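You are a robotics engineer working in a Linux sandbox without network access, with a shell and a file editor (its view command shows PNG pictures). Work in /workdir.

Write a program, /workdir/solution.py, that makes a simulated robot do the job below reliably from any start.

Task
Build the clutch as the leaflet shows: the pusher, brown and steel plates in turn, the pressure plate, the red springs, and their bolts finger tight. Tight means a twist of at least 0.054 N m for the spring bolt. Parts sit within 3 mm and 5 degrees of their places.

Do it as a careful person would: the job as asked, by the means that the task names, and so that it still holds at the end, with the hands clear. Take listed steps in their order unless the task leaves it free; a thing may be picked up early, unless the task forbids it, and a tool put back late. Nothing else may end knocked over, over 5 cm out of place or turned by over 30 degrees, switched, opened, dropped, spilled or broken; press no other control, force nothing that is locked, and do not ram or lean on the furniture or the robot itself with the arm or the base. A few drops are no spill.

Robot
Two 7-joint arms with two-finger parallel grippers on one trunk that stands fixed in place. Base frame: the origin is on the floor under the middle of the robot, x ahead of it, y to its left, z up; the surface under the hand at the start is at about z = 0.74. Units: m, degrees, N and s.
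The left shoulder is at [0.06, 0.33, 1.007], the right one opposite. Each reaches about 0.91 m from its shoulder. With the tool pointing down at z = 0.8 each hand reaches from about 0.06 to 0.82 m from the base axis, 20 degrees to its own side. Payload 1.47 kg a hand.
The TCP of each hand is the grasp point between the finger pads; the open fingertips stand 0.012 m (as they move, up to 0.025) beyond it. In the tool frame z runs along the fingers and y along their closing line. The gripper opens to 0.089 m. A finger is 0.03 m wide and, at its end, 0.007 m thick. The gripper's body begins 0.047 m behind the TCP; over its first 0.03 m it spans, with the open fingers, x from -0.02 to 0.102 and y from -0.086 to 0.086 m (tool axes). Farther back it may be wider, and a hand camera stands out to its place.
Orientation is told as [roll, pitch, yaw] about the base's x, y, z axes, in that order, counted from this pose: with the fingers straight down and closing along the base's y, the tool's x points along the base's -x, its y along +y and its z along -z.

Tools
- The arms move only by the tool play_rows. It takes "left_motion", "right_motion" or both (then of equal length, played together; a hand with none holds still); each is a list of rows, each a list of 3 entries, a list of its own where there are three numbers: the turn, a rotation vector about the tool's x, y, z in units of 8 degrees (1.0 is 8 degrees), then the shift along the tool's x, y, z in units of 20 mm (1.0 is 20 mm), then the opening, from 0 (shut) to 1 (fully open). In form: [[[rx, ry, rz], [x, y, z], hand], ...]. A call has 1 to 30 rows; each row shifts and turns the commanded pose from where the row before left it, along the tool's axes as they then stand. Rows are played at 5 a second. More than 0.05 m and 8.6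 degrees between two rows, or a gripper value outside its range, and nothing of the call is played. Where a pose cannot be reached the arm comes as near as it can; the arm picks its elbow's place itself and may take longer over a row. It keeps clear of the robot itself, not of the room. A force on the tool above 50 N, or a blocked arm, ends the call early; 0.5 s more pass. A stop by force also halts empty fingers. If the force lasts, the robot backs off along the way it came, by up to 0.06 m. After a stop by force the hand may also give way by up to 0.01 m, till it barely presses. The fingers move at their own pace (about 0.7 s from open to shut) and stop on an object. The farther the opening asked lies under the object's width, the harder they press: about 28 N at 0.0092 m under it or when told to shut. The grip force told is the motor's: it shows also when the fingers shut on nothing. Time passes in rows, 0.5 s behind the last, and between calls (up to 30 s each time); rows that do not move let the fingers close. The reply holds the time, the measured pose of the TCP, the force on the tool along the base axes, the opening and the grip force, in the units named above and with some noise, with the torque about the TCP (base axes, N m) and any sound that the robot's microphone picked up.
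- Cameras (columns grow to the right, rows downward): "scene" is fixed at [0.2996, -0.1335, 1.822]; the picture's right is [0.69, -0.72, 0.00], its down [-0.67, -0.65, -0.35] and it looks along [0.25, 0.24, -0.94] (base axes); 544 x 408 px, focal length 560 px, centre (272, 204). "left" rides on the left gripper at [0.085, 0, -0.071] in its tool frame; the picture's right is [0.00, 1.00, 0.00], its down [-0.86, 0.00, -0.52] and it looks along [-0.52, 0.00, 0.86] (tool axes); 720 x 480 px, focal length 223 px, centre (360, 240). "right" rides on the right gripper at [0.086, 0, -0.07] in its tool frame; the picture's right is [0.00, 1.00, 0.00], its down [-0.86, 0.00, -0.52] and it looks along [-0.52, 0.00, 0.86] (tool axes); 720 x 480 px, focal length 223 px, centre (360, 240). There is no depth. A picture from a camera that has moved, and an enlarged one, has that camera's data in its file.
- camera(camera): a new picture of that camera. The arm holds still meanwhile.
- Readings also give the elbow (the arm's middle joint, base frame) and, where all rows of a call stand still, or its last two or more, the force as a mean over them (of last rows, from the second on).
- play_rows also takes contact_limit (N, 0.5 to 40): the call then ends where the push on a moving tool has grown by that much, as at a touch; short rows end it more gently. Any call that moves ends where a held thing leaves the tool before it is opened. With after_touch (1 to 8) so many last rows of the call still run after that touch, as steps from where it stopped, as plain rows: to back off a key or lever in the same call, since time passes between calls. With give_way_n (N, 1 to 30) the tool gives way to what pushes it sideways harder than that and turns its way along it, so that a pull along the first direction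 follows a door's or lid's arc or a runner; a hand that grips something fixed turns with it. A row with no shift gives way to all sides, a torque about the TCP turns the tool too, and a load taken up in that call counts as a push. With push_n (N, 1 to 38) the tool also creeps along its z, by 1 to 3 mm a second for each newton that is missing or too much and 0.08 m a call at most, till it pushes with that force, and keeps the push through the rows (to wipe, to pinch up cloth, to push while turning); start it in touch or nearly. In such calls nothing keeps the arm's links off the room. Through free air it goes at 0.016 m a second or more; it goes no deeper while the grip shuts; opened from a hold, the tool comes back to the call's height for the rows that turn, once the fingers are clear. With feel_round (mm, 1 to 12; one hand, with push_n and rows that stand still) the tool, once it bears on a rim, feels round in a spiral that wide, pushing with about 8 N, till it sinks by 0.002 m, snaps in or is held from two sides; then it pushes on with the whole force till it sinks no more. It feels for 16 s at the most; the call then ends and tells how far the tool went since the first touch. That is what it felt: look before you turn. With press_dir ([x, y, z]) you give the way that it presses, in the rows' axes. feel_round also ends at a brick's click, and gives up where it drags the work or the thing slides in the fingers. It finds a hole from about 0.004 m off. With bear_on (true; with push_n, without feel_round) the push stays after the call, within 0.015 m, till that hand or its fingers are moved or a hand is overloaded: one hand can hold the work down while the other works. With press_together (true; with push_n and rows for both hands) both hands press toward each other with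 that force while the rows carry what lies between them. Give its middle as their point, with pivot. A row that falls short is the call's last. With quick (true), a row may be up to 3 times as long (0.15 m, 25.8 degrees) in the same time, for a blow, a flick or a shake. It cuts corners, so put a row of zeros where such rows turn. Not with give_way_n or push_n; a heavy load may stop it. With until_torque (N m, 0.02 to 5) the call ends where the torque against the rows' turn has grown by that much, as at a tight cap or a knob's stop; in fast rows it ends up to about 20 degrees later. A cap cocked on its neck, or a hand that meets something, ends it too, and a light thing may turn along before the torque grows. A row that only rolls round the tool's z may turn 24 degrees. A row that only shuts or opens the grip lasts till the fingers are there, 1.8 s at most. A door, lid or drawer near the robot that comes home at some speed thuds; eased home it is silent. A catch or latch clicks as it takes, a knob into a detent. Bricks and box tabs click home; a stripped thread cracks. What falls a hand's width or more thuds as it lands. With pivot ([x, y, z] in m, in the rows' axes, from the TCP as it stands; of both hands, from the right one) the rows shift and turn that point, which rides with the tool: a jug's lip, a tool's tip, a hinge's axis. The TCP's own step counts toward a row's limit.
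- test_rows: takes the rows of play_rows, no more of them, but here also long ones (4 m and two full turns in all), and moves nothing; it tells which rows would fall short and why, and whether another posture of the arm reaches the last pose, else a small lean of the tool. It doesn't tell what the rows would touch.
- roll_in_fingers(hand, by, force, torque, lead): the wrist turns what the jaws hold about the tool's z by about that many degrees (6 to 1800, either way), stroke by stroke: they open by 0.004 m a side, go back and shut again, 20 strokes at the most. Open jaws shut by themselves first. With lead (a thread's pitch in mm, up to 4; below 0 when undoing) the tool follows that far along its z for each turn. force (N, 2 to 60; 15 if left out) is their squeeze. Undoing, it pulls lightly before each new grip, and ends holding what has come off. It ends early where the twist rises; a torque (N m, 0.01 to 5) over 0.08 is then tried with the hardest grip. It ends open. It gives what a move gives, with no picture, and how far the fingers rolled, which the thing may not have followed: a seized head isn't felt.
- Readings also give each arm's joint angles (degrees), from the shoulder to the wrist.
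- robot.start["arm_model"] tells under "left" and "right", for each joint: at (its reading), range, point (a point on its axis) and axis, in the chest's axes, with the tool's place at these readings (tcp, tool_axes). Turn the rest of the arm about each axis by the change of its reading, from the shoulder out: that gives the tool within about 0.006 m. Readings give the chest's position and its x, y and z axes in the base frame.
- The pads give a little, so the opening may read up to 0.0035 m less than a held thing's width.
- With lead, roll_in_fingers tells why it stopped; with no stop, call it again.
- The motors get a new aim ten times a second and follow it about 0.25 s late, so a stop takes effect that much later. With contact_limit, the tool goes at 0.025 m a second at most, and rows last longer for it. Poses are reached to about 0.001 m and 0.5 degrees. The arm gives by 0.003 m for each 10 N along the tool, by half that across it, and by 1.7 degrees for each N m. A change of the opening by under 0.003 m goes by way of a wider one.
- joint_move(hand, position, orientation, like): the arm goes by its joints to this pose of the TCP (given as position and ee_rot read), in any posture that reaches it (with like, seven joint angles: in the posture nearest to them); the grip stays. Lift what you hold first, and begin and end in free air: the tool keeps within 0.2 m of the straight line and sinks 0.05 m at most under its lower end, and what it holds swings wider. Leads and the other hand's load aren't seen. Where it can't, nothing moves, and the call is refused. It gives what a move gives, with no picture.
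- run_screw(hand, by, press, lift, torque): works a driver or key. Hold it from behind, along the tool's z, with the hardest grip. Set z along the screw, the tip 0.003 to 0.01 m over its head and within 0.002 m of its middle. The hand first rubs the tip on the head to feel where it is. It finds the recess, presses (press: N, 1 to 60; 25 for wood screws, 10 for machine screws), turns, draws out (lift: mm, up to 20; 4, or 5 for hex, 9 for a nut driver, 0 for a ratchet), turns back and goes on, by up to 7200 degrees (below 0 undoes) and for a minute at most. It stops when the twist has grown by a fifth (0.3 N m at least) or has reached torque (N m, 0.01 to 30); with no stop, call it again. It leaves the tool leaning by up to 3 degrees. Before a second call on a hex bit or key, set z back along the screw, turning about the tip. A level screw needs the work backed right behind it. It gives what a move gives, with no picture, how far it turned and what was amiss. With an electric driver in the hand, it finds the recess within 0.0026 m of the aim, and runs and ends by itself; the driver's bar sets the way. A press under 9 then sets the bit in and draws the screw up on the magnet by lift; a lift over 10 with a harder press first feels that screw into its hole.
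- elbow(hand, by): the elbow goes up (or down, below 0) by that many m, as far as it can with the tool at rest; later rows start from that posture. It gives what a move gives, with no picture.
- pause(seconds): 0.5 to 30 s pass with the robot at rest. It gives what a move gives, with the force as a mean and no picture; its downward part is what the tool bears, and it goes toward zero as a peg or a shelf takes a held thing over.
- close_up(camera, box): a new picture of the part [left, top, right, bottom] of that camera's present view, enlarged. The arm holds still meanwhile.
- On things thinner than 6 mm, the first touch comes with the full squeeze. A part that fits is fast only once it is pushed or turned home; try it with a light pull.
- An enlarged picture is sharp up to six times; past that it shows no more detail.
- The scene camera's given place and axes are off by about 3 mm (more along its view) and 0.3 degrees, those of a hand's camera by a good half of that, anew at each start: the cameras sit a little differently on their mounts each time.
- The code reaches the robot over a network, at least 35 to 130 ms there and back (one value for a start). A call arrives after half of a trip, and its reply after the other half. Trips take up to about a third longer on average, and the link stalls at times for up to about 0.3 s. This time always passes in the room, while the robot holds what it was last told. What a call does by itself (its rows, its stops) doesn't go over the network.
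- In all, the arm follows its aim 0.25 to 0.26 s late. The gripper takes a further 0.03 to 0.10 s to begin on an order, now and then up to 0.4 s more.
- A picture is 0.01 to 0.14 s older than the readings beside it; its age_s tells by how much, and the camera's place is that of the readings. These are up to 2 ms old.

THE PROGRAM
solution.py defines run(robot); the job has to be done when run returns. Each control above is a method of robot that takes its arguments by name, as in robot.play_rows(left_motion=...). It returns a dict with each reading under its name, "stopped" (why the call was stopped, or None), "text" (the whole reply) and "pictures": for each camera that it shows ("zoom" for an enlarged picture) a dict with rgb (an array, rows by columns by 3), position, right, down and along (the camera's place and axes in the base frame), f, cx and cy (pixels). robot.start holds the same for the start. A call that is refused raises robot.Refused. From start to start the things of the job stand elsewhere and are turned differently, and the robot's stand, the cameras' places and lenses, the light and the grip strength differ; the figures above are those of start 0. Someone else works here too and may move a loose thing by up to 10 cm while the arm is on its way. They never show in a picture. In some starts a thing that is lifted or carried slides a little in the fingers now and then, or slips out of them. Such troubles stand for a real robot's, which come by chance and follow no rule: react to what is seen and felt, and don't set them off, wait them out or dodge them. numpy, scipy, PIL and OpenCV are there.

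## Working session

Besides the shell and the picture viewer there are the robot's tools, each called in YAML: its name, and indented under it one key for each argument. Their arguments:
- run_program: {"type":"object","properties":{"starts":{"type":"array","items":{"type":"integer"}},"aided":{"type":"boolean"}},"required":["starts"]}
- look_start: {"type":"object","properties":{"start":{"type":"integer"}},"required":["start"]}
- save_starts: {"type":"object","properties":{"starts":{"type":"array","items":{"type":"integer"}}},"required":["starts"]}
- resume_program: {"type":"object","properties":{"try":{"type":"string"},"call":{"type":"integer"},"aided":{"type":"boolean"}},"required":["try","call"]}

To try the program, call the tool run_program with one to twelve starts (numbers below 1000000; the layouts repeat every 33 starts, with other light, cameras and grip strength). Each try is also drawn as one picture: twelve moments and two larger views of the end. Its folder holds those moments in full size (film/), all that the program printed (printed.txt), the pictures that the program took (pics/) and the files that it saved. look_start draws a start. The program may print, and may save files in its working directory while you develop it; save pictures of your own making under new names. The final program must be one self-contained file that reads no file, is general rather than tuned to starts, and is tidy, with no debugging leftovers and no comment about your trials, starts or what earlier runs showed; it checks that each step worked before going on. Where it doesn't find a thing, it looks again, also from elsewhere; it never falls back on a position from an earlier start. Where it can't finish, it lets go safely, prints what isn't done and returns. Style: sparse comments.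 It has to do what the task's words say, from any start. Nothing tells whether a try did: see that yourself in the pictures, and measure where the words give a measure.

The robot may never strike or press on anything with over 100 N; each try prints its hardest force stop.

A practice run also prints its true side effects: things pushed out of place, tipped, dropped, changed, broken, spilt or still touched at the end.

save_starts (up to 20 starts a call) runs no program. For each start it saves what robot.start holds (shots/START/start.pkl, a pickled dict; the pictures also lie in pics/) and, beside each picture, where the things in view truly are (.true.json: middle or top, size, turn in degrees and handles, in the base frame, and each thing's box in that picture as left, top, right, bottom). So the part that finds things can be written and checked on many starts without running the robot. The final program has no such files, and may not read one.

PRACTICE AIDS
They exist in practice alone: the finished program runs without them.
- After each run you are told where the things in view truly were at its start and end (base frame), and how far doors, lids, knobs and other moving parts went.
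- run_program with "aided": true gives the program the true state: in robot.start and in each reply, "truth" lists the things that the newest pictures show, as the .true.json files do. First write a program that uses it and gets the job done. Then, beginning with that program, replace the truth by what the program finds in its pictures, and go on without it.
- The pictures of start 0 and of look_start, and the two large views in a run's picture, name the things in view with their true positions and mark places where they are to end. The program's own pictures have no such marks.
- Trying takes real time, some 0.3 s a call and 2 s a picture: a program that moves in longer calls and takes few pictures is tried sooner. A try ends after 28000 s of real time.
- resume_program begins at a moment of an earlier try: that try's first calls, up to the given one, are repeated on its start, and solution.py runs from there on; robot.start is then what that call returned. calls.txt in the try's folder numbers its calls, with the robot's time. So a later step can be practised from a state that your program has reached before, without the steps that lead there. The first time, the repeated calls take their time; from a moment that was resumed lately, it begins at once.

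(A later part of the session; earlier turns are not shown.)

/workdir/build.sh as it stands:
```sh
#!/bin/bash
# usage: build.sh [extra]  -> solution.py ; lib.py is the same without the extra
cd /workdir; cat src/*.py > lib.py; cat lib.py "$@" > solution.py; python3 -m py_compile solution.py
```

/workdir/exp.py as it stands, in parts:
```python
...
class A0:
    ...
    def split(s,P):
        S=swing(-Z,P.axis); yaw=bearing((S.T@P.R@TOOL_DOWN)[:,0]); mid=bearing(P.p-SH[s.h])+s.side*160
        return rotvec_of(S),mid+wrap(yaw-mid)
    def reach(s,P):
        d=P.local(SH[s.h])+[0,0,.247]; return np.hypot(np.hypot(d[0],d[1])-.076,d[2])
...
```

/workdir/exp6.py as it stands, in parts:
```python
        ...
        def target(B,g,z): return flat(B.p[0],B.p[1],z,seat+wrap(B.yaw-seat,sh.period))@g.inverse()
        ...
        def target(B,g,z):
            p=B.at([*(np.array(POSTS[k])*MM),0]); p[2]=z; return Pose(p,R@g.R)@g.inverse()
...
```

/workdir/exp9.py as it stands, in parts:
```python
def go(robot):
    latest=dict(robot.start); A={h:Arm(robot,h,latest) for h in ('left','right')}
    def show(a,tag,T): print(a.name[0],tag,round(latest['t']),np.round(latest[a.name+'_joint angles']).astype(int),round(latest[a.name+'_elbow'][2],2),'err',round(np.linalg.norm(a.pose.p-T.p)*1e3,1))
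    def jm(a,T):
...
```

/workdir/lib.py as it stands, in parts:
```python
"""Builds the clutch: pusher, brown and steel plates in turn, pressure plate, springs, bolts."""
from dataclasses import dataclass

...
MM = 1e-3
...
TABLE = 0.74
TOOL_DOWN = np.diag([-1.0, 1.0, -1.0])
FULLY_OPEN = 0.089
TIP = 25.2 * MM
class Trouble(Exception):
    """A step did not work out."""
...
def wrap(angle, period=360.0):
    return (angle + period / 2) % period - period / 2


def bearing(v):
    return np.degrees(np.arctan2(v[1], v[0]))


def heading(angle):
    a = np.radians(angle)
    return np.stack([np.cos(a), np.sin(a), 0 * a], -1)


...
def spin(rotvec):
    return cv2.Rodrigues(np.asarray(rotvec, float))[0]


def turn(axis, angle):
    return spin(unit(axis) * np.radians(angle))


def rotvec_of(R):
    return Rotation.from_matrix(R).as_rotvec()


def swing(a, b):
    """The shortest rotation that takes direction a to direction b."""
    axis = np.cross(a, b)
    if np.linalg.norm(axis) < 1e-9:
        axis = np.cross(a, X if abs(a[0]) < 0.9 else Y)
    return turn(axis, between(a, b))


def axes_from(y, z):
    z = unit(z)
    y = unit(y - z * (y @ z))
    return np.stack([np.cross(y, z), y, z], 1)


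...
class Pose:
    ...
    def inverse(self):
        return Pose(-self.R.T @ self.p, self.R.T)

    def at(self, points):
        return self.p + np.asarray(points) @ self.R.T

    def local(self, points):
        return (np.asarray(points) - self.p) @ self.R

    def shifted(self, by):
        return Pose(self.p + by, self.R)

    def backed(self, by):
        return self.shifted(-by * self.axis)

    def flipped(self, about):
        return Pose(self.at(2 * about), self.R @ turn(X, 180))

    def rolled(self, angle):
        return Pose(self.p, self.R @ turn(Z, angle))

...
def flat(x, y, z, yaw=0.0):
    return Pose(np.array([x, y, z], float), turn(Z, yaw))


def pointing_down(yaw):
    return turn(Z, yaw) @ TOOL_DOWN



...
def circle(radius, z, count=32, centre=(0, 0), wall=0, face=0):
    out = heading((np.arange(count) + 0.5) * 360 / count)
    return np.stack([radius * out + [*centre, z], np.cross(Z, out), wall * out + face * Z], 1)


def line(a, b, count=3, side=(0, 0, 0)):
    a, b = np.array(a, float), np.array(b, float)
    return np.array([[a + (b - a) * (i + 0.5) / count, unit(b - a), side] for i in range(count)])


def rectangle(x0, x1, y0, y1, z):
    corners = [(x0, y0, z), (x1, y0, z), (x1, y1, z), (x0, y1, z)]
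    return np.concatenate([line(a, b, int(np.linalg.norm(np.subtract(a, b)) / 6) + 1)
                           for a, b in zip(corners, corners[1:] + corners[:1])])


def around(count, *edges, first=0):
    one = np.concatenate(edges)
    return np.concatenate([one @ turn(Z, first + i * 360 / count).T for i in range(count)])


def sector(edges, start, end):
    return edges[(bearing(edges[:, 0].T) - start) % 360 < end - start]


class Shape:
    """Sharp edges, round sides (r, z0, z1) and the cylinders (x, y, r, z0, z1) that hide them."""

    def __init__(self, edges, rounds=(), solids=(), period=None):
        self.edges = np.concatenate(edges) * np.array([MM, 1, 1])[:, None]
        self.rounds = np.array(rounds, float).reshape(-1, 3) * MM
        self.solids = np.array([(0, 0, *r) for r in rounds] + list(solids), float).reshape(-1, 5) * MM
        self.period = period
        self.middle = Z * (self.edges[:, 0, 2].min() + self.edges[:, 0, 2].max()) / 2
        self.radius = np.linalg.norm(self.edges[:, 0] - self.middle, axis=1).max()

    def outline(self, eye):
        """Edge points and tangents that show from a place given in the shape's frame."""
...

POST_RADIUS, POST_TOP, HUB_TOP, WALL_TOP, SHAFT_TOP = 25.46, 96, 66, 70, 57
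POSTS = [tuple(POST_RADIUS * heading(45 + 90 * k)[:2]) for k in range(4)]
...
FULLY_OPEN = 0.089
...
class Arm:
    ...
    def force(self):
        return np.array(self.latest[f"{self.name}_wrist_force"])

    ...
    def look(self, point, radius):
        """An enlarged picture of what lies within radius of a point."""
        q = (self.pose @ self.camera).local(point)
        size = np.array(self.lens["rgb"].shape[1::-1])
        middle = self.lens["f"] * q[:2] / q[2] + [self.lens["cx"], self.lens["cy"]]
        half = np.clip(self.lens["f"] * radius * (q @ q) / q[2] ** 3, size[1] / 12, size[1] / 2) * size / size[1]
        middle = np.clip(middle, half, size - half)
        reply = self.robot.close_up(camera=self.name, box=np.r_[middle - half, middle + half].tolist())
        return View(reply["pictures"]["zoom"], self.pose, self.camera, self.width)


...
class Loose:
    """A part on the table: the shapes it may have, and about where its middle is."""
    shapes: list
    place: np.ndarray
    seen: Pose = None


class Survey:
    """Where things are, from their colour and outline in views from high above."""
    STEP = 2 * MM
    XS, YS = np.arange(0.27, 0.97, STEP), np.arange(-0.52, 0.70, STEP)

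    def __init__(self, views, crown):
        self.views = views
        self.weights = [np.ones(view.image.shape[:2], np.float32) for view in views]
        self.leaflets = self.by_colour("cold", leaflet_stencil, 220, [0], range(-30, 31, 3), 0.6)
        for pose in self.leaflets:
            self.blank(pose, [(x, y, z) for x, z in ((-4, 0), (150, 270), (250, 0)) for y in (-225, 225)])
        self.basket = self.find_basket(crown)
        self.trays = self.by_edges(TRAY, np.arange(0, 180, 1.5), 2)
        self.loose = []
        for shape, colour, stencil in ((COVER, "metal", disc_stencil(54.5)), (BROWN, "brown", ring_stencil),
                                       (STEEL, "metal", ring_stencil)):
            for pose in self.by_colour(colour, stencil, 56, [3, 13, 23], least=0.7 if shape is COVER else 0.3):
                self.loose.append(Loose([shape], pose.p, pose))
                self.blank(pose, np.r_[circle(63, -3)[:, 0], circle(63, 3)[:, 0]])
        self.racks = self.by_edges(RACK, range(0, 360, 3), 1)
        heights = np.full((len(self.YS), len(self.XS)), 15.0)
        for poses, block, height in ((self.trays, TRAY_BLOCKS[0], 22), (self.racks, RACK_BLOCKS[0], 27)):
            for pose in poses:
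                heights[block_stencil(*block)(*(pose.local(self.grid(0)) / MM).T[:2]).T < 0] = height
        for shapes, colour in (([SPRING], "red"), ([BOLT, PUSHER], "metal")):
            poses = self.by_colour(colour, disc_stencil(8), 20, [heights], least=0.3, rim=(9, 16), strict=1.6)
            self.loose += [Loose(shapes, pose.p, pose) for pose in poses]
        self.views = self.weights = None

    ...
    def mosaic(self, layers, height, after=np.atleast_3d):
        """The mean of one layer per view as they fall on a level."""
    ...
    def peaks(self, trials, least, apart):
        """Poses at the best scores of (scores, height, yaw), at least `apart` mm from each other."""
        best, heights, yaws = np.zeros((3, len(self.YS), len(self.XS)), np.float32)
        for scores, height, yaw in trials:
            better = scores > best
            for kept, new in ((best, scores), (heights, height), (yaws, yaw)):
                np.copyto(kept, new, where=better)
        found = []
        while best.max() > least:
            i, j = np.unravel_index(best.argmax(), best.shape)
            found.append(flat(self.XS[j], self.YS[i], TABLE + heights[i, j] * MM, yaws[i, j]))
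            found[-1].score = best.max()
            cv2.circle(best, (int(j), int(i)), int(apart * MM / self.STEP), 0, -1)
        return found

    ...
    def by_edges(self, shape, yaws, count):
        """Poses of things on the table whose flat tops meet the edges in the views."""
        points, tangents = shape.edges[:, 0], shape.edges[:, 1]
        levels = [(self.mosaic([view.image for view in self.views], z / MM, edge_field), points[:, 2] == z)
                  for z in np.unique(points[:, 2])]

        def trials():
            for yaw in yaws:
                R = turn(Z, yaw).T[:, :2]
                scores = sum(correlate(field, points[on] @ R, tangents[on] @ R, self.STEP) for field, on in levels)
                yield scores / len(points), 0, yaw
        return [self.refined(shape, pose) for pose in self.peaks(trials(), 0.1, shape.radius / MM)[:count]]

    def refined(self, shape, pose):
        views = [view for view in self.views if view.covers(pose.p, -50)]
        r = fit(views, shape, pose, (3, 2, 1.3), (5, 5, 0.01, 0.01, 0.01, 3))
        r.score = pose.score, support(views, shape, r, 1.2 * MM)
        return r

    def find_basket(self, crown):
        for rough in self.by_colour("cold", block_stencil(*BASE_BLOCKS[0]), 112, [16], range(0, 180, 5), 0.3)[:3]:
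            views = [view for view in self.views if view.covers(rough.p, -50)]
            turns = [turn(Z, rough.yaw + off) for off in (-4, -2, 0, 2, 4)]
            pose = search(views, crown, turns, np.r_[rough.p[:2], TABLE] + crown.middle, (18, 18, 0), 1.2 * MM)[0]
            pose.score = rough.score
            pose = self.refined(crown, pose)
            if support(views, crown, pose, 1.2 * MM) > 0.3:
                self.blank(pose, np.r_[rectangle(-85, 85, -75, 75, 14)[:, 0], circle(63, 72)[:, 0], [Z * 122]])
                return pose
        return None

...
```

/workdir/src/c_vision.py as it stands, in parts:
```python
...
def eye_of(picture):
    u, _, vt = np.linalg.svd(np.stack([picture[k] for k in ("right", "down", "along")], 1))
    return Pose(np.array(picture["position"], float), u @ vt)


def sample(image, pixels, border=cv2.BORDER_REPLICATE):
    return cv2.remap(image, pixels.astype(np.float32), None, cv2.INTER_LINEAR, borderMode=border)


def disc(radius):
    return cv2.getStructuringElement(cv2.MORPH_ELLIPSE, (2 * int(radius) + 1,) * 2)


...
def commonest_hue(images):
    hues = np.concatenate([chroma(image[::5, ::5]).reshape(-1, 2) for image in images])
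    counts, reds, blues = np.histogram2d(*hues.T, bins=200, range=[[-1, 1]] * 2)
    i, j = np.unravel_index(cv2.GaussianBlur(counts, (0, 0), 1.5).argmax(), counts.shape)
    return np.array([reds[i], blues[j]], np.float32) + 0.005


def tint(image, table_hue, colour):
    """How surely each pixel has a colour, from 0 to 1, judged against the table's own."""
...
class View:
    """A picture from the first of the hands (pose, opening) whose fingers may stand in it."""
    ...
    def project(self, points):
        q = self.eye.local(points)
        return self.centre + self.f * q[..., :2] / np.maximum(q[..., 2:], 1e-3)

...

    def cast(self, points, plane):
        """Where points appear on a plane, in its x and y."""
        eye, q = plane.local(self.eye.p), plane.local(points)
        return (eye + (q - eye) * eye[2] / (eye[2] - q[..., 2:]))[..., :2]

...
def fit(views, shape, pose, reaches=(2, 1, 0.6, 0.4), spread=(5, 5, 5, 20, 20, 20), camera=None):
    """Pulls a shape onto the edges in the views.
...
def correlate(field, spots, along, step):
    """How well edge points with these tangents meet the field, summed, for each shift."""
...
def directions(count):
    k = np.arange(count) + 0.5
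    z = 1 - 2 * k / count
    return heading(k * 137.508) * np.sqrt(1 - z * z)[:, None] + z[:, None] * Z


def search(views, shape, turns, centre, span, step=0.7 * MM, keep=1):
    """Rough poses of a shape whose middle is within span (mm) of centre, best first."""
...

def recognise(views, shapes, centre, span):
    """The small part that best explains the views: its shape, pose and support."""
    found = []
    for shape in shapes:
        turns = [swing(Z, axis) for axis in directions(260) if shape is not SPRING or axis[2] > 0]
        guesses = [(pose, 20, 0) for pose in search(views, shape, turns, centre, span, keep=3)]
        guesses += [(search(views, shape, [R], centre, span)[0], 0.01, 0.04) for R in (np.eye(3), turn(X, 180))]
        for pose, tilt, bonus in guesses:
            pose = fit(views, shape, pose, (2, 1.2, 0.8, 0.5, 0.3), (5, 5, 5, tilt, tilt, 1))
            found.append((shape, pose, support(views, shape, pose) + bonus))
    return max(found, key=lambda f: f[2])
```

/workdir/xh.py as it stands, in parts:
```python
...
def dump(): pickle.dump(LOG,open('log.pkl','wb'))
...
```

```bash
cd /workdir; cat exp2.py | cut -c1-260; grep -l "pusher" runs/*/printed.txt | head; for f in $(grep -l "at grasp" runs/01[0-9]*/printed.txt | head -3); do echo $f; head -14 $f | cut -c1-200; done
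```

```text
def run(robot):
    try: go(robot)
    finally: dump()
def go(robot):
    latest,A,T,B=setup(robot); a=A['left']; B=calib(a,B)
    pl=a.play; ref=[None]
    def play(*x,**k):
        s=pl(*x,**k)
        if ref[0] is not None: print('     ',((a.pose.p-ref[0].p)*1e3).round(1),a.force,round(a.width*1e3,1),np.degrees(rotvec_of(a.pose.R@ref[0].R.T)).round(1),bool(s))
        return s
    a.play=play
    a.grip(.03)
    c=np.array([t for t in T if t['name']=='clutch pusher'][0]['centre']); P=small(a,c,PUSHER)
    R=pointing_down(a.outward(c)+100); G=Pose(np.r_[P.at([0,0,.016])[:2],TABLE+.0145+.0253],R)
    goto(a,G.shifted(Z*.025)); ref[0]=G; a.slide(G.shifted(Z*.025),G,8*MM); ref[0]=None; st(a,'at grasp'); a.grip(0); st(a,'gripped')
    g=Pose(a.pose.local(np.r_[P.at([0,0,.016])[:2],TABLE])*[1,0,1],np.diag([-1.,1,-1])); up(a); st(a,'lifted'); latest['tag']='hand'
    v=a.look(a.pose.at(g.p),.02); Q=fit([v],PUSHER,v.tool@g,(1.5,1,.5,.3),(.5,.3,.5,1,8,.01)); g2=v.tool.inverse()@Q
    print('in hand',(g.p*1e3).round(1),(g2.p*1e3).round(1),g2.axis.round(3),support([v],PUSHER,Q))
    R=pointing_down(near_yaw(a,B.p,B.yaw,90)+13); H=Pose(B.at([0,0,.056+.042])-R@g2.p,R)
    goto(a,H); latest['tag']='hover'; v=a.look(B.at([0,0,.073]),.05); B2=fit([v],BASKET,B,(1.5,1,.5),(3,3,.1,.01,.01,3)); print(ps(B2),support([v],BASKET,B2))
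    H=Pose(B2.at([0,0,.056+.042])-R@g2.p,R); a.settle(H,.0008); st(a,'hover'); E=H.shifted(-Z*.049); ref[0]=E
    if latest['left_position'] and robot.start['left_position'][0]>.45:
        a.slide(H,E,limit=8)
    else:
        a.slide(H,H.shifted(-Z*.016),limit=8); a.play([flat(0,0,0)]*14,push_n=6,give_way_n=1)
    st(a,'down'); a.look(B.at([0,0,.06]),.03); a.grip(.0195); st(a,'opened'); a.slide(E,H,8*MM,15); st(a); ref[0]=None
    up(a); a.grip(.05); a.look(B.at([0,0,.06]),.04)
runs/004_start1/printed.txt
runs/005_start1/printed.txt
runs/012_start0/printed.txt
left [464.2 119.5 740.4] yaw 179.9 tilt 0.0 [ 0.9 -0.7 -3.5] 0.81
   probe 0.016 12 stopped in row 8 (left hand): the force on the tool changed by as much as was asked; the commanded pose now lies on the row's line, as far along as the tool got [-0.2 -0.4] tcp [464.
   probe 0.0185 12 stopped in row 8 (left hand): the force on the tool changed by as much as was asked; the commanded pose now lies on the row's line, as far along as the tool got [ 0.3 -1.1] tcp [464
   probe 0.0185 9 stopped in row 3 (left hand): the force on the tool changed by as much as was asked; the commanded pose now lies on the row's line, as far along as the tool got [0.4 0.3] tcp [464.6 
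   probe 0.0185 15 stopped in row 7 (left hand): the force on the tool changed by as much as was asked; the commanded pose now lies on the row's line, as far along as the tool got [ 0.8 -0.6] tcp [465
   probe 0.0185 -12 stopped in row 9 (left hand): the force on the tool changed by as much as was asked; the commanded pose now lies on the row's line, as far along as the tool got [-0.1 -1.4] tcp [46
part [758.8 353.4 739.1] yaw -0.2 tilt 5.7 0.64
   at grasp tcp [757.1 353.  778.7] tip 753.8 w 30.4 F [-0.5  0.1  0.9]
   gripped tcp [757.1 353.  778.9] tip 753.6 w 16.8 F [ 0.7 -0.1 -0.1]
   lifted tcp [757.9 354.3 909.4] tip 884.1 w 16.8 F [ 0.4  0.  -0.1]
in hand [-0.  -0.  39.8] [ 0.6  0.2 40.8] [ 0.013  0.003 -1.   ] 0.7781821580832642
[464.  119.7 740.4] yaw 179.8 tilt 0.0 0.7624663681664448
   hover tcp [464.4 120.4 869.1] tip 843.8 w 16.8 F [ 0.1  0.3 -0.3]
   down stopped in row 10 (left hand): the force on the tool changed by as much as was asked; the commanded pose now lies on the row's line, as far along as the tool got [ -0.2  -1.4 -34. ] tcp [463.9
runs/013_start0/printed.txt
left [464.1 119.5 740.3] yaw 179.9 tilt 0.0 [ 0.8 -0.6 -3.5] 0.8
part [755.9 355.1 740.3] yaw -0.1 tilt 7.3 0.6
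      [ 0.7  0.6 17.2] [-0.8 -0.6 -0.9] 29.8 [-0.1 -0.1 -0.1] False
      [0.7 0.3 9.1] [ 0.2  0.4 -0.4] 29.8 [-0.1 -0.1 -0.1] False
      [-0.4  0.1  0.8] [-0.6  0.  -0.2] 29.8 [-0.1 -0.1 -0.1] False
      [ 0.2 -0.2  0.3] [ 0.  -0.5 -0.8] 29.8 [-0.1 -0.2 -0.1] False
   at grasp tcp [756.9 353.  780.1] tip 755.1 w 29.8 F [ 0.  -0.5 -0.8]
   gripped tcp [756.8 353.1 780. ] tip 754.7 w 16.9 F [ 0.1 -0.1  0.5]
   lifted tcp [756.7 352.4 910. ] tip 884.7 w 16.9 F [-0.8  0.7 -1. ]
in hand [-0.2  0.  40. ] [-0.9  0.1 40. ] [ 0.063  0.003 -0.998] 0.2905509684547037
[464.6 119.3 740.4] yaw 179.9 tilt 0.0 0.7608132284276606
   hover tcp [464.3 118.8 877.8] tip 852.5 w 16.9 F [-0.1  0.3 -0.2]
      [ 0.  -0.  43.1] [ 0.5 -0.5 -0.1] 16.9 [ 0.1  0.2 -0.1] False
      [ 0.5  0.1 38.7] [-0.4 -0.3 -0.2] 16.9 [-0.   0.2 -0.1] False
runs/013_start14/printed.txt
left [527.8  61.4 740.4] yaw -89.9 tilt 0.0 [-0.3 -0.3  2.4] 0.86
part [760.8 354.4 739.1] yaw -0.0 tilt 0.3 0.77
      [-0.6  0.3 18.6] [-0.2  0.   0.1] 29.6 [0.  0.  0.2] False
      [ 0.   0.2 11.1] [ 0.3 -0.5  0.4] 29.6 [ 0.  -0.1  0.2] False
      [-0.1  0.3  2.7] [-0.1 -0.1 -0.7] 29.6 [0.  0.  0.2] False
      [-0.2  0.2  0.4] [ 0.2 -0.8 -0.4] 29.6 [0.  0.  0.2] False
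   at grasp tcp [760.5 354.7 780.2] tip 755.2 w 29.6 F [ 0.2 -0.8 -0.4]
   gripped tcp [760.4 354.7 780.1] tip 754.8 w 16.9 F [0.1 0.1 0.1]
   lifted tcp [761.2 353.6 909.8] tip 884.5 w 16.9 F [-0.1 -0.8  0.2]
in hand [ 0.3 -0.  40.1] [-0.3  0.  40.3] [ 0.076  0.004 -0.997] 0.3293524266507418
[527.8  61.1 740.4] yaw -89.8 tilt 0.0 0.8514582380877626
   hover tcp [528.1  61.6 878.6] tip 853.3 w 16.9 F [ 0.1  1.  -0.1]
      [-0.3 -0.  44.5] [ 0.1 -0.5  0.5] 16.9 [ 0.1 -0.1 -0.6] False
      [ 0.   0.3 38.9] [-0.9  0.  -0.4] 16.9 [ 0.  -0.1 -0.6] False
```

```bash
cd /workdir && python3 - <<'E'
s=open('src/b_shapes.py').read()
s=s.replace('''    def __init__(self, edges, rounds=(), solids=(), period=None):''','''    def __init__(self, name, edges, rounds=(), solids=(), period=None, ends=None):''')
s=s.replace('''    """Sharp edges, round sides (r, z0, z1) and the cylinders (x, y, r, z0, z1) that hide them."""''',
'''    """Sharp edges, round sides (r, z0, z1) and the cylinders (x, y, r, z0, z1) that hide them.

    A plate's outline repeats after `period` degrees; a small part has two `ends` (width, depth) to hold it by.
    """''')
s=s.replace("        self.period = period\n","        self.name, self.period, self.ends = name, period, ends\n")
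a=s.index('POST_RADIUS, POST_TOP'); 
s=s[:a]+'''FIRST_PLATE, PUSHER_SEAT, COVER_SEAT, SPRING_SEAT, BOLT_SEAT = 43.5, 45.5, 61.5, 65, 82
SHAFT_TOP, HUB_TOP, WALL_TOP, POST_TOP = 57, 66, 70, 96
POSTS = [tuple(25.46 * heading(45 + 90 * k)[:2]) for k in range(4)]
POST_SOLIDS = [(*p, 5, 42, POST_TOP - 0.6) for p in POSTS]


def post_edges(bolted):
    return [circle(9.5, POST_TOP + 1.6, 32, p) if k in bolted else circle(3, POST_TOP - 0.6, 20, p)
            for k, p in enumerate(POSTS)]


BASKET = Shape("basket", post_edges([]) + [circle(35.85, HUB_TOP, 48), circle(40, HUB_TOP, 48), circle(7.5, SHAFT_TOP, 16)],
               solids=POST_SOLIDS)
COVERED_BASKET = Shape("basket", [circle(11, COVER_SEAT + 22.5, 32), around(8, sector(circle(60, WALL_TOP, 80), 9, 36))]
                       + [circle(9, POST_TOP - 2, 16, p) for p in POSTS])

BROWN = Shape("brown plate",
              [circle(44.5, 3, 64),
               around(8, sector(circle(54.5, 3, 80), 9, 36), line((60.1, -5, 3), (60.1, 5, 3)),
                      line((55, 6.35, 3), (59.5, 6.35, 3), 2), line((55, -6.35, 3), (59.5, -6.35, 3), 2))],
              period=45)
STEEL = Shape("steel plate",
              [circle(54.4, 2, 72),
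               around(12, sector(circle(44.6, 2, 96), 8, 22), line((42.1, -3.5, 2), (42.1, 3.5, 2)),
                      line((42.4, 4.5, 2), (44.2, 4.5, 2), 1), line((42.4, -4.5, 2), (44.2, -4.5, 2), 1))],
              period=30)
COVER = Shape("pressure plate", [circle(54.5, 3, 56), circle(11, 22.5, 20)] + [circle(5.6, 10.5, 14, p) for p in POSTS],
              solids=[(0, 0, 11, 10, 22.5)], period=90)

BOLT = Shape("bolt", [circle(2.5, 0.2, 12), circle(9.5, 14, 36), circle(9.5, 15.6, 36), circle(5.2, 23.2, 20)],
             [(2.9, 0.5, 14), (9.5, 14, 15.6), (5.3, 15.6, 23.2)], ends={1: (11.2, 6.7), -1: (5.8, 11.5)})
PUSHER = Shape("pusher", [circle(3.1, 0.2, 14), circle(8.5, 12, 36), circle(8.5, 20, 36), circle(7.5, 21, 32)],
               [(3.5, 0.6, 12), (8.5, 12, 20)], ends={1: (17, 6.2), -1: (7, 10)})
SPRING = Shape("spring", [circle(8.5, 0, 36), circle(8.5, 26, 36), circle(5.75, 0, 24, face=-1), circle(5.75, 26, 24, face=1)],
               [(8.5, 0, 26)], ends={1: (17, 11.5), -1: (17, 11.5)})

# Blocks are (x0, x1, y0, y1, top) and pegs (x, y, radius, top).
TRAY_BLOCKS = [(-138, 138, -138, 138, 8)] + [(-133, 133, y - 4, y + 4, 20) for y in (-100, -40, 40, 100)]
RACK_BLOCKS = [(-50, 50, -83, 83, 8), (18, 50, -83, 83, 25), (-50, -30, -14, 14, 25)]
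RACK_PEGS = [(-10, y, 4.5, 16) for y in (-63, -21, 21, 63)]
LEAFLET_BLOCKS = [(x, 250, -212, 212, 1.8 * (x + 5)) for x in range(0, 150, 5)]
BASE_BLOCKS = [(-82, 82, -72, 72, 16)]
BASKET_PEGS = [(0, 0, 68, 36), (0, 0, 60, WALL_TOP), (0, 0, 35, POST_TOP + 10)]
TRAY = Shape("tray", [rectangle(*block) for block in TRAY_BLOCKS])
RACK = Shape("rack", [rectangle(*block) for block in RACK_BLOCKS] + [circle(r, z, 8, (x, y)) for x, y, r, z in RACK_PEGS]
             + [circle(3.1, 25, 8, (34, y)) for y in (-62, -21, 21, 62)] + [circle(4, 25, 8, (-40, 0))])

HAND_BOXES = np.array([[[-20, -58, -60], [20, 58, -43]], [[-35, -52, -100], [35, 52, -47]], [[-52, -30, -110], [0, 30, -60]],
                       [[65, -18, -105], [112, 18, -60]], [[-48, -48, -260], [48, 48, -100]]]) * MM


def finger_boxes(opening):
    """Lower and upper corners, in the tool frame, of the boxes that make up both fingers."""
    boxes = np.array([[[-15, 0, -40], [15, 7, 0]], [[-8, 0, -40], [8, 13.3, -8]], [[-15, 0, -60], [15, 19, -40]]]) * MM
    tip = (np.sqrt(55 ** 2 - (opening / MM / 2 - 9) ** 2) - 29.7) * MM
    boxes = boxes + [0, opening / 2, tip]
    return np.concatenate([boxes, np.sort(boxes * [1, -1, 1], 1)])


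def hand_points(*openings):
    """Points over the surface of the hand, with its fingers at each of these openings."""
    clouds = []
    for boxes, spacing in [(finger_boxes(opening), 4 * MM) for opening in openings] + [(HAND_BOXES, 16 * MM)]:
        for low, high in boxes:
            ticks = [np.linspace(a, b, int((b - a) / spacing) + 2) for a, b in zip(low, high)]
            points = np.stack(np.meshgrid(*ticks), -1).reshape(-1, 3)
            clouds.append(points[((points == low) | (points == high)).any(1)])
    return np.concatenate(clouds)
'''
open('src/b_shapes.py','w').write(s)

s=open('src/c_vision.py').read()
s=s[:s.index('def recognise(')]+'''def recognise_part(views, shapes, centre):
    """The small part that best explains the views: its shape, pose and support."""
    found, span = [], (10, 10, 14)
    for shape in shapes:
        turns = [swing(Z, axis) for axis in directions(260) if shape is not SPRING or axis[2] > 0]
        guesses = [(pose, 20, 0) for pose in search(views, shape, turns, centre, span, keep=3)]
        guesses += [(search(views, shape, [R], centre, span)[0], 0.01, 0.04) for R in (np.eye(3), turn(X, 180))]
        for pose, tilt, bonus in guesses:
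            pose = fit(views, shape, pose, (2, 1.2, 0.8, 0.5, 0.3), (5, 5, 5, tilt, tilt, 1))
            found.append((shape, pose, support(views, shape, pose) + bonus))
    return max(found, key=lambda f: f[2])


def recognise_plate(views, shape, centre):
    """A plate's shape, pose and support."""
    found = []
    leans = [swing(Z, axis) for axis in directions(1000) if axis[2] > 0.88]
    for rough in (search(views, shape, turns, centre, (10, 10, 16), 1.2 * MM)[0] for turns in ([np.eye(3)], leans)):
        turns = [rough.rolled(yaw).R for yaw in range(0, shape.period, 3)]
        pose = search(views, shape, turns, rough.at(shape.middle), (2, 2, 4), 1.0 * MM)[0]
        pose = fit(views, shape, pose, (2.5, 1.5, 1, 0.5), (3, 3, 5, 4, 4, 3))
        found.append((shape, pose, support(views, shape, pose)))
    return max(found, key=lambda f: f[2])
'''
s=s.replace('''    def cast(self''','''    def share(self, colour, points):
        """The share of these points that shows a colour."""
        return float(tint(sample(self.image, self.project(points)[None]), self.table_hue, colour).mean())

    def cast(self''')
open('src/c_vision.py','w').write(s)

s=open('src/e_survey.py').read()
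s=s.replace('''            found[-1].score = best.max()\n''','').replace("            pose.score = rough.score\n","")
s=s.replace('''        r = fit(views, shape, pose, (3, 2, 1.3), (5, 5, 0.01, 0.01, 0.01, 3))
        r.score = pose.score, support(views, shape, r, 1.2 * MM)
        return r
''','''        return fit(views, shape, pose, (4, 3, 2, 1.3), (5, 5, 0.01, 0.01, 0.01, 3))
''')
s=s.replace("Loose([shape], pose.p, pose)","Loose([shape], pose.p)").replace("Loose(shapes, pose.p, pose)","Loose(shapes, pose.p)")
s=s.replace('''    """A part on the table: the shapes it may have, and about where its middle is."""
    shapes: list
    place: np.ndarray
    seen: Pose = None
''','''    """A part on the table: the shapes it may have, about where its middle is, and its pose once known."""
    shapes: list
    place: np.ndarray
    pose: Pose = None
''')
s=s.replace('''        levels = [(self.mosaic([view.image for view in self.views], z / MM, edge_field), points[:, 2] == z)
                  for z in np.unique(points[:, 2])]
''','''        levels = [(cv2.pyrDown(self.mosaic([view.image for view in self.views], z / MM, edge_field)), points[:, 2] == z)
                  for z in np.unique(points[:, 2])]
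''').replace('''                scores = sum(correlate(field, points[on] @ R, tangents[on] @ R, self.STEP) for field, on in levels)
                yield scores / len(points), 0, yaw''','''                scores = sum(correlate(field, points[on] @ R, tangents[on] @ R, 2 * self.STEP) for field, on in levels)
                yield cv2.pyrUp(scores / len(points))[:len(self.YS), :len(self.XS)], 0, yaw''')
s=s.replace("np.arange(0, 180, 1.5), 2)","range(0, 180, 2), 2)").replace("range(0, 360, 3), 1)","range(0, 360, 4), 1)")
s=s.replace("np.arange(-0.52, 0.70, STEP)","np.arange(-0.5, 0.64, STEP)")
open('src/e_survey.py','w').write(s)
E
cat > src/d_arms.py <<'E'


# ---------------------------------------------------------------- arms

TRAVEL_HEIGHT = TABLE + 0.18


@dataclass(eq=False)
class Load:
    """What a hand holds: its pose in the tool's frame, by which end, and where the tool picked it up."""
    shape: Shape
    pose: Pose
    width: float
    end: int = 1
    origin: Pose = None


class Arm:
    """One arm with its gripper and camera; `latest` holds the readings that both arms share."""

    def __init__(self, robot, name, latest):
        self.robot, self.name, self.latest = robot, name, latest
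        self.side = 1 if name == "left" else -1
        self.shoulder = np.array(latest["chest position"]) + [0.06, 0.33 * self.side, 0]
        self.rest = Pose(self.shoulder + [0.3, 0.07 * self.side, 0.07], pointing_down(170 * self.side))
        self.opening = FULLY_OPEN
        self.lens = robot.start["pictures"][name]
        self.camera = self.pose.inverse() @ eye_of(self.lens)
        self.other = self.load = self.table_hue = None

    @property
    def pose(self):
        R = Rotation.from_euler("xyz", self.latest[f"{self.name}_ee_rot"], degrees=True).as_matrix()
        return Pose(np.array(self.latest[f"{self.name}_position"]), R @ TOOL_DOWN)

    @property
    def width(self):
        return self.latest[f"{self.name}_grip_width"]

    def call(self, tool, **arguments):
        try:
            reply = getattr(self.robot, tool)(**arguments)
        except self.robot.Refused as refusal:
            raise Trouble(f"{tool} was refused: {refusal}") from refusal
        self.latest.update(reply)
        return reply

    def outward(self, point):
        return bearing(point - self.shoulder)

    def facing(self, point, lean=0):
        """The tool's turn with the camera outward and the fingers leaning that way."""
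        return pointing_down(self.outward(point) + 180) @ turn(Y, lean)

    def stretch(self, pose):
        """The distance from shoulder to wrist that a pose asks for."""
        d = pose.local(self.shoulder) + 0.247 * Z
        return np.hypot(np.hypot(d[0], d[1]) - 0.076, d[2])

    def posture(self, pose):
        """The tool's swing out of the vertical, and its yaw counted from the camera facing outward."""
        S = swing(-Z, pose.axis)
        return rotvec_of(S), wrap(bearing((S.T @ pose.R @ TOOL_DOWN)[:, 0]) - self.outward(pose.p) - 180)

    def effort(self, pose):
        """How awkward a pose is for the arm; infinite if it is out of range."""
        stretch, (lean, yaw) = self.stretch(pose), self.posture(pose)
        backward = max(0, -pose.axis @ heading(self.outward(pose.p)))
        if not 0.24 < stretch < 0.63 or abs(yaw) > 135 or backward > 0.6:
            return np.inf
        return (yaw / 100) ** 2 + 0.8 * lean @ lean + 4 * backward ** 2 + (max(0, stretch - 0.55) / 0.08) ** 2

    def route(self, targets, step, turn_step, ease=False):
        """Poses from here through the targets, never rolling the wrist through its stop."""
        poses = [self.pose]
        for end in targets:
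            start = poses[-1]
            (s0, y0), (s1, y1) = self.posture(start), self.posture(end)
            y0, y1 = y0 + self.outward(start.p) + 180, y1 + self.outward(end.p) + 180
            turned = np.hypot(np.degrees(np.linalg.norm(s1 - s0)), y1 - y0)
            count = int(max(np.linalg.norm(end.p - start.p) / step, turned / turn_step)) + 1
            shares = np.arange(1, count + 1) / count
            if ease and end is targets[-1]:
                shares = np.r_[shares[:-1], 1 - np.array([0.4, 0.1, 0, 0]) / count]
            poses += [Pose(start.p + (end.p - start.p) * t, spin(s0 + (s1 - s0) * t) @ pointing_down(y0 + (y1 - y0) * t))
                      for t in shares]
        return [a.inverse() @ b for a, b in zip(poses, poses[1:])]

    def rows(self, steps):
        return {f"{self.name}_motion": [[(np.degrees(rotvec_of(s.R)) / 8).tolist(), (s.p / 0.02).tolist(),
                                         float(self.opening / FULLY_OPEN)] for s in steps]}

    def play(self, steps, **options):
        """Plays steps in the tool's frame; False if a contact limit ended them."""
        for first in range(0, len(steps), 30):
            stopped = self.call("play_rows", **self.rows(steps[first:first + 30]), **options)["stopped"]
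            if self.load and self.width < self.load.width - max(2.5 * MM, 0.4 * self.load.width):
                lost, self.load = self.load, None
                raise Trouble(f"the {lost.shape.name} left the {self.name} hand")
            if stopped and not options:
                raise Trouble(stopped)
            if stopped:
                return False
        return True

    def is_at(self, pose):
        error = self.pose.inverse() @ pose
        return np.linalg.norm(error.p) < 5 * MM and np.linalg.norm(rotvec_of(error.R)) < np.radians(3)

    def move(self, *targets):
        self.play(self.route(targets, 0.035, 7.5, ease=True))

    def jump(self, pose):
        """Goes to a pose by the joints, into the arm's natural posture."""
        angles = Rotation.from_matrix(pose.R @ TOOL_DOWN).as_euler("xyz", degrees=True)
        like = [-self.side * self.outward(pose.p), -30, 0, 125, 0, 85, self.side * self.posture(pose)[1]]
        self.call("joint_move", hand=self.name, position=pose.p.tolist(), orientation=angles.tolist(), like=like)

    def way_up(self, pose):
        """From a pose straight up, then to travel height, clear of the leaflet and well within reach."""
        if pose.p[2] >= TRAVEL_HEIGHT:
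            return [pose]
        top = pose.shifted(Z * (TRAVEL_HEIGHT - pose.p[2]))
        back = max(0, self.stretch(top) - 0.6, top.p[0] - 0.72)
        return [pose.shifted(Z * min(0.04, top.p[2] - pose.p[2])), top.shifted(-back * heading(self.outward(pose.p)))]

    def way_to(self, target):
        return self.way_up(self.pose) + self.way_up(target)[::-1] + [target.shifted(0)]

    def would_reach(self, target):
        reply = self.robot.test_rows(**self.rows(self.route(self.way_to(target), 0.15, 30)[:30]))
        return not any("fall short" in key for key in reply)

    def travel(self, target):
        self.move(*self.way_to(target))
        if not self.is_at(target):
            self.move(*self.way_up(self.pose))
            self.jump(self.rest)
            self.move(*self.way_to(target))
        if not self.is_at(target):
            raise Trouble(f"the {self.name} hand cannot get where it should")

    def park(self):
        if not self.is_at(self.rest):
            if self.pose.p[2] < TRAVEL_HEIGHT + 0.08 or self.pose.tilt < 170:
                self.move(*self.way_up(self.pose), self.rest)
            self.jump(self.rest)

    def settle(self, target, within=0.4 * MM, tries=8):
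        """Creeps up on a nearby pose against the joints' friction."""
        if not self.is_at(target):
            self.move(target)
        if not self.is_at(target):
            raise Trouble(f"the {self.name} hand cannot get where it should")
        for attempt in range(tries):
            error = self.pose.inverse() @ target
            twist = rotvec_of(error.R)
            twisted = np.degrees(np.linalg.norm(twist)) > 0.6
            if np.linalg.norm(error.p * [1, 1, 0.6]) < within * (1 + attempt / tries) and not twisted:
                return
            gain = 0.45 if np.linalg.norm(error.p) < 1.5 * MM else 0.85
            self.play([Pose(gain * error.p, spin(0.7 * twist * twisted))])

    def slide(self, end, way, stride=5 * MM, limit=4):
        """Goes along a line in short strokes, steering back onto it after each; returns how far it fell short."""
        for _ in range(int(np.linalg.norm(end.p - self.pose.p) / stride) + 4):
            here = self.pose
            left = (end.p - here.p) @ way
            step = way * min(left, stride) + 0.6 * (end.p - here.p - left * way)
            if left < 0.6 * MM or not self.play([Pose(here.R.T @ step, np.eye(3))], contact_limit=limit):
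                break
        return (end.p - self.pose.p) @ way

    def withdraw(self, way, distance):
        if self.slide(self.pose.shifted(way * distance), way, 12 * MM, 15) > 3 * MM:
            raise Trouble(f"the {self.name} hand is caught")

    def grip(self, opening):
        self.opening = opening
        self.play([flat(0, 0, 0)] * 2)

    def take(self, shape, pose, width, end=1):
        """Shuts the fingers on a part that is at this pose."""
        self.grip(0)
        if abs(self.width - width + 0.8 * MM) > 2 * MM:
            self.grip(width + 8 * MM)
            raise Trouble(f"the fingers did not shut on the {shape.name}")
        self.load = Load(shape, self.pose.inverse() @ pose, width, end)

    def release(self, gap):
        width, self.load = self.load.width, None
        self.grip(width + gap)

    def picture(self, box):
        picture = self.call("close_up", camera=self.name, box=[float(v) for v in box])["pictures"]["zoom"]
        return View(picture, self.camera, [(arm.pose, arm.width) for arm in (self, self.other)], self.table_hue)

    def look(self, point, radius):
        """An enlarged picture of what lies within radius of a point."""
        q = (self.pose @ self.camera).local(point)
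        size = np.array(self.lens["rgb"].shape[1::-1])
        middle = self.lens["f"] * q[:2] / q[2] + [self.lens["cx"], self.lens["cy"]]
        half = np.clip(self.lens["f"] * radius * (q @ q) / q[2] ** 3, size[1] / 12, size[1] / 2) * size / size[1]
        middle = np.clip(middle, half, size - half)
        return self.picture(np.r_[middle - half, middle + half])
E
cat > src/f_grasps.py <<'E'


# ---------------------------------------------------------------- free space and grasps

FINGER_GAP = 3.5 * MM


class Relief:
    """Heights over the table around a place, grown sideways by several margins."""
    MARGINS = {0: 7.0, 1: 4.0, 2: 2.2, 3: 1.2, 5: 0.5, 8: 0.15, 12: 0.0}
    HALF = 300

    def __init__(self, focus, things):
        self.corner = focus[:2] - self.HALF * MM
        outlines = []
        for pose, blocks, pegs in things:
            outlines += [pose.at(np.array([(x, y, top) for x in (x0, x1) for y in (y0, y1)]) * MM)
                         for x0, x1, y0, y1, top in blocks]
            outlines += [pose.at(circle(r, top, 24, (x, y))[:, 0] * MM) for x, y, r, top in pegs]
        heights = np.zeros((2 * self.HALF,) * 2, np.uint16)
        for outline in sorted(outlines, key=lambda points: points[:, 2].max()):
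            cv2.fillConvexPoly(heights, cv2.convexHull(self.cells(outline)), round((outline[:, 2].max() - TABLE) / MM))
        self.maps = {margin: cv2.dilate(heights, disc(margin)) for margin in self.MARGINS}

    def cells(self, points):
        return np.round((points[:, :2] - self.corner) / MM).astype(np.int32)

    def risk(self, points):
        """0 where all points are well clear, more the closer they come, infinite if they touch."""
        x, y = self.cells(points).clip(0, 2 * self.HALF - 1).T
        above, risk = (points[:, 2] - TABLE) / MM, np.inf
        for margin, heights in self.maps.items():
            if (above < heights[y, x] + 1 + 0.15 * margin).any():
                break
            risk = self.MARGINS[margin]
        return risk


@dataclass(eq=False)
class Grasp:
    tool: Pose
    width: float
    cost: float = 0.0
    end: int = 1


def end_face(shape, pose, end):
    """The frame at one end of a small part, its z pointing away from the part."""
    pose = pose if end > 0 else pose.flipped(shape.middle)
    return pose.shifted(2 * shape.middle[2] * pose.axis)


def end_grasp(depth, pitch=0.0, offset=15):
    """The tool in an end's frame, the pads' deepest corner `depth` mm down and `offset` mm beside the axis."""
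    side, R = np.copysign(1, pitch), TOOL_DOWN @ turn(Y, pitch)
    return Pose(np.array([side * offset, 0, -depth]) * MM - R @ [-15 * MM * side, 0, TIP], R)


def part_grasps(shape, pose):
    """Ways to hold a small part by one end that leave its other end free."""
    for end, (width, depth) in shape.ends.items():
        face, axis = end_face(shape, pose, end), np.arange(-depth + 0.25, 0, 0.5)[:, None] * Z * MM
        for pitch in np.outer([0.0, 10, 20, 30, 40, 55, 70, 80, 90], [1, -1]).ravel():
            for offset in (15, 10, 5, 1, -3, -6):
                tool = end_grasp(depth, pitch, offset)
                x, _, z = tool.local(axis).T / MM
                sine, cosine = np.abs(heading(pitch)[1::-1])
                contact = 0.5 * ((np.abs(x) < 15 - 3 * cosine) & (z < TIP / MM - 1.5 - 2.5 * sine)).sum()
                cost = 0.5 * max(0, 6 - contact) + abs(pitch) / 90 + (15 - offset) / 50
                for roll in range(0, 360, 12) if contact >= 3 else ():
                    grasp = Grasp(face.rolled(roll) @ tool, width * MM, cost, end)
                    if grasp.tool.tilt > 134:
                        yield grasp


def plate_grasps(shape, pose):
    """Ways to hold the pressure plate by its knob, or a ring across a tab or tooth."""
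    if shape is COVER:
        for yaw in range(45, 405, 90):
            yield Grasp(pose @ Pose(Z * (15 * MM + TIP), pointing_down(yaw)), 22 * MM)
        return
    radius, width = (51.05, 18.3) if shape is BROWN else (47.8, 13.4)
    for angle in np.arange(0, 360, 1.5):
        off = abs(wrap(angle, shape.period))
        for side in (90, -90) if off <= 16.5 else ():
            tool = Pose((heading(angle) * radius - 2.2 * Z) * MM + TIP * Z, pointing_down(angle + side))
            yield Grasp(pose @ tool, width * MM, (off / 13) ** 4)


def upright_turns(arm, shape, held, place, yaws):
    """The easiest tool pose, with its effort, that has a held part upright at a place."""
    tools = [Pose(place, turn(Z, yaw)) @ held.inverse() for yaw in yaws]
    return min(((arm.effort(tool), tool) for tool in tools), key=lambda option: option[0])


def squared(shape, held, end):
    """A small part's pose in the tool, lying between the pads, and a spring's held end on top."""
    if shape is SPRING and end < 0:
        held = held.flipped(shape.middle)
    R = axes_from(Y, held.axis * [1, 0, 1])
    return Pose(held.at(shape.middle) - R @ shape.middle, R)


def can_place(shape, held, end):
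    """Whether a small part can go to its seat as it is held."""
    pitch = np.degrees(np.arctan2(held.axis[0], -held.axis[2]))
    if shape is PUSHER:
        return end > 0 and abs(pitch) < 4 and abs(held.p[0]) < 3 * MM and held.p[2] > TIP + 13.3 * MM
    return (end > 0 or shape is SPRING) and -16 < pitch < 42
E
cat > src/g_job.py <<'E'


# ---------------------------------------------------------------- the job

class Workshop:
    """Both arms and what they know of the table."""

    def __init__(self, robot):
        latest = dict(robot.start)
        self.arms = [Arm(robot, name, latest) for name in ("left", "right")]
        self.arms[0].other, self.arms[1].other = self.arms[::-1]
        self.table = self.basket = None
        self.covered, self.bolted, self.surveys = False, [], 0

    def nearest_arm(self, place):
        return min(self.arms, key=lambda arm: np.linalg.norm(place - arm.shoulder))

    def overview(self, arm):
        """Views from high above the arm's half of the table, from other places each time."""
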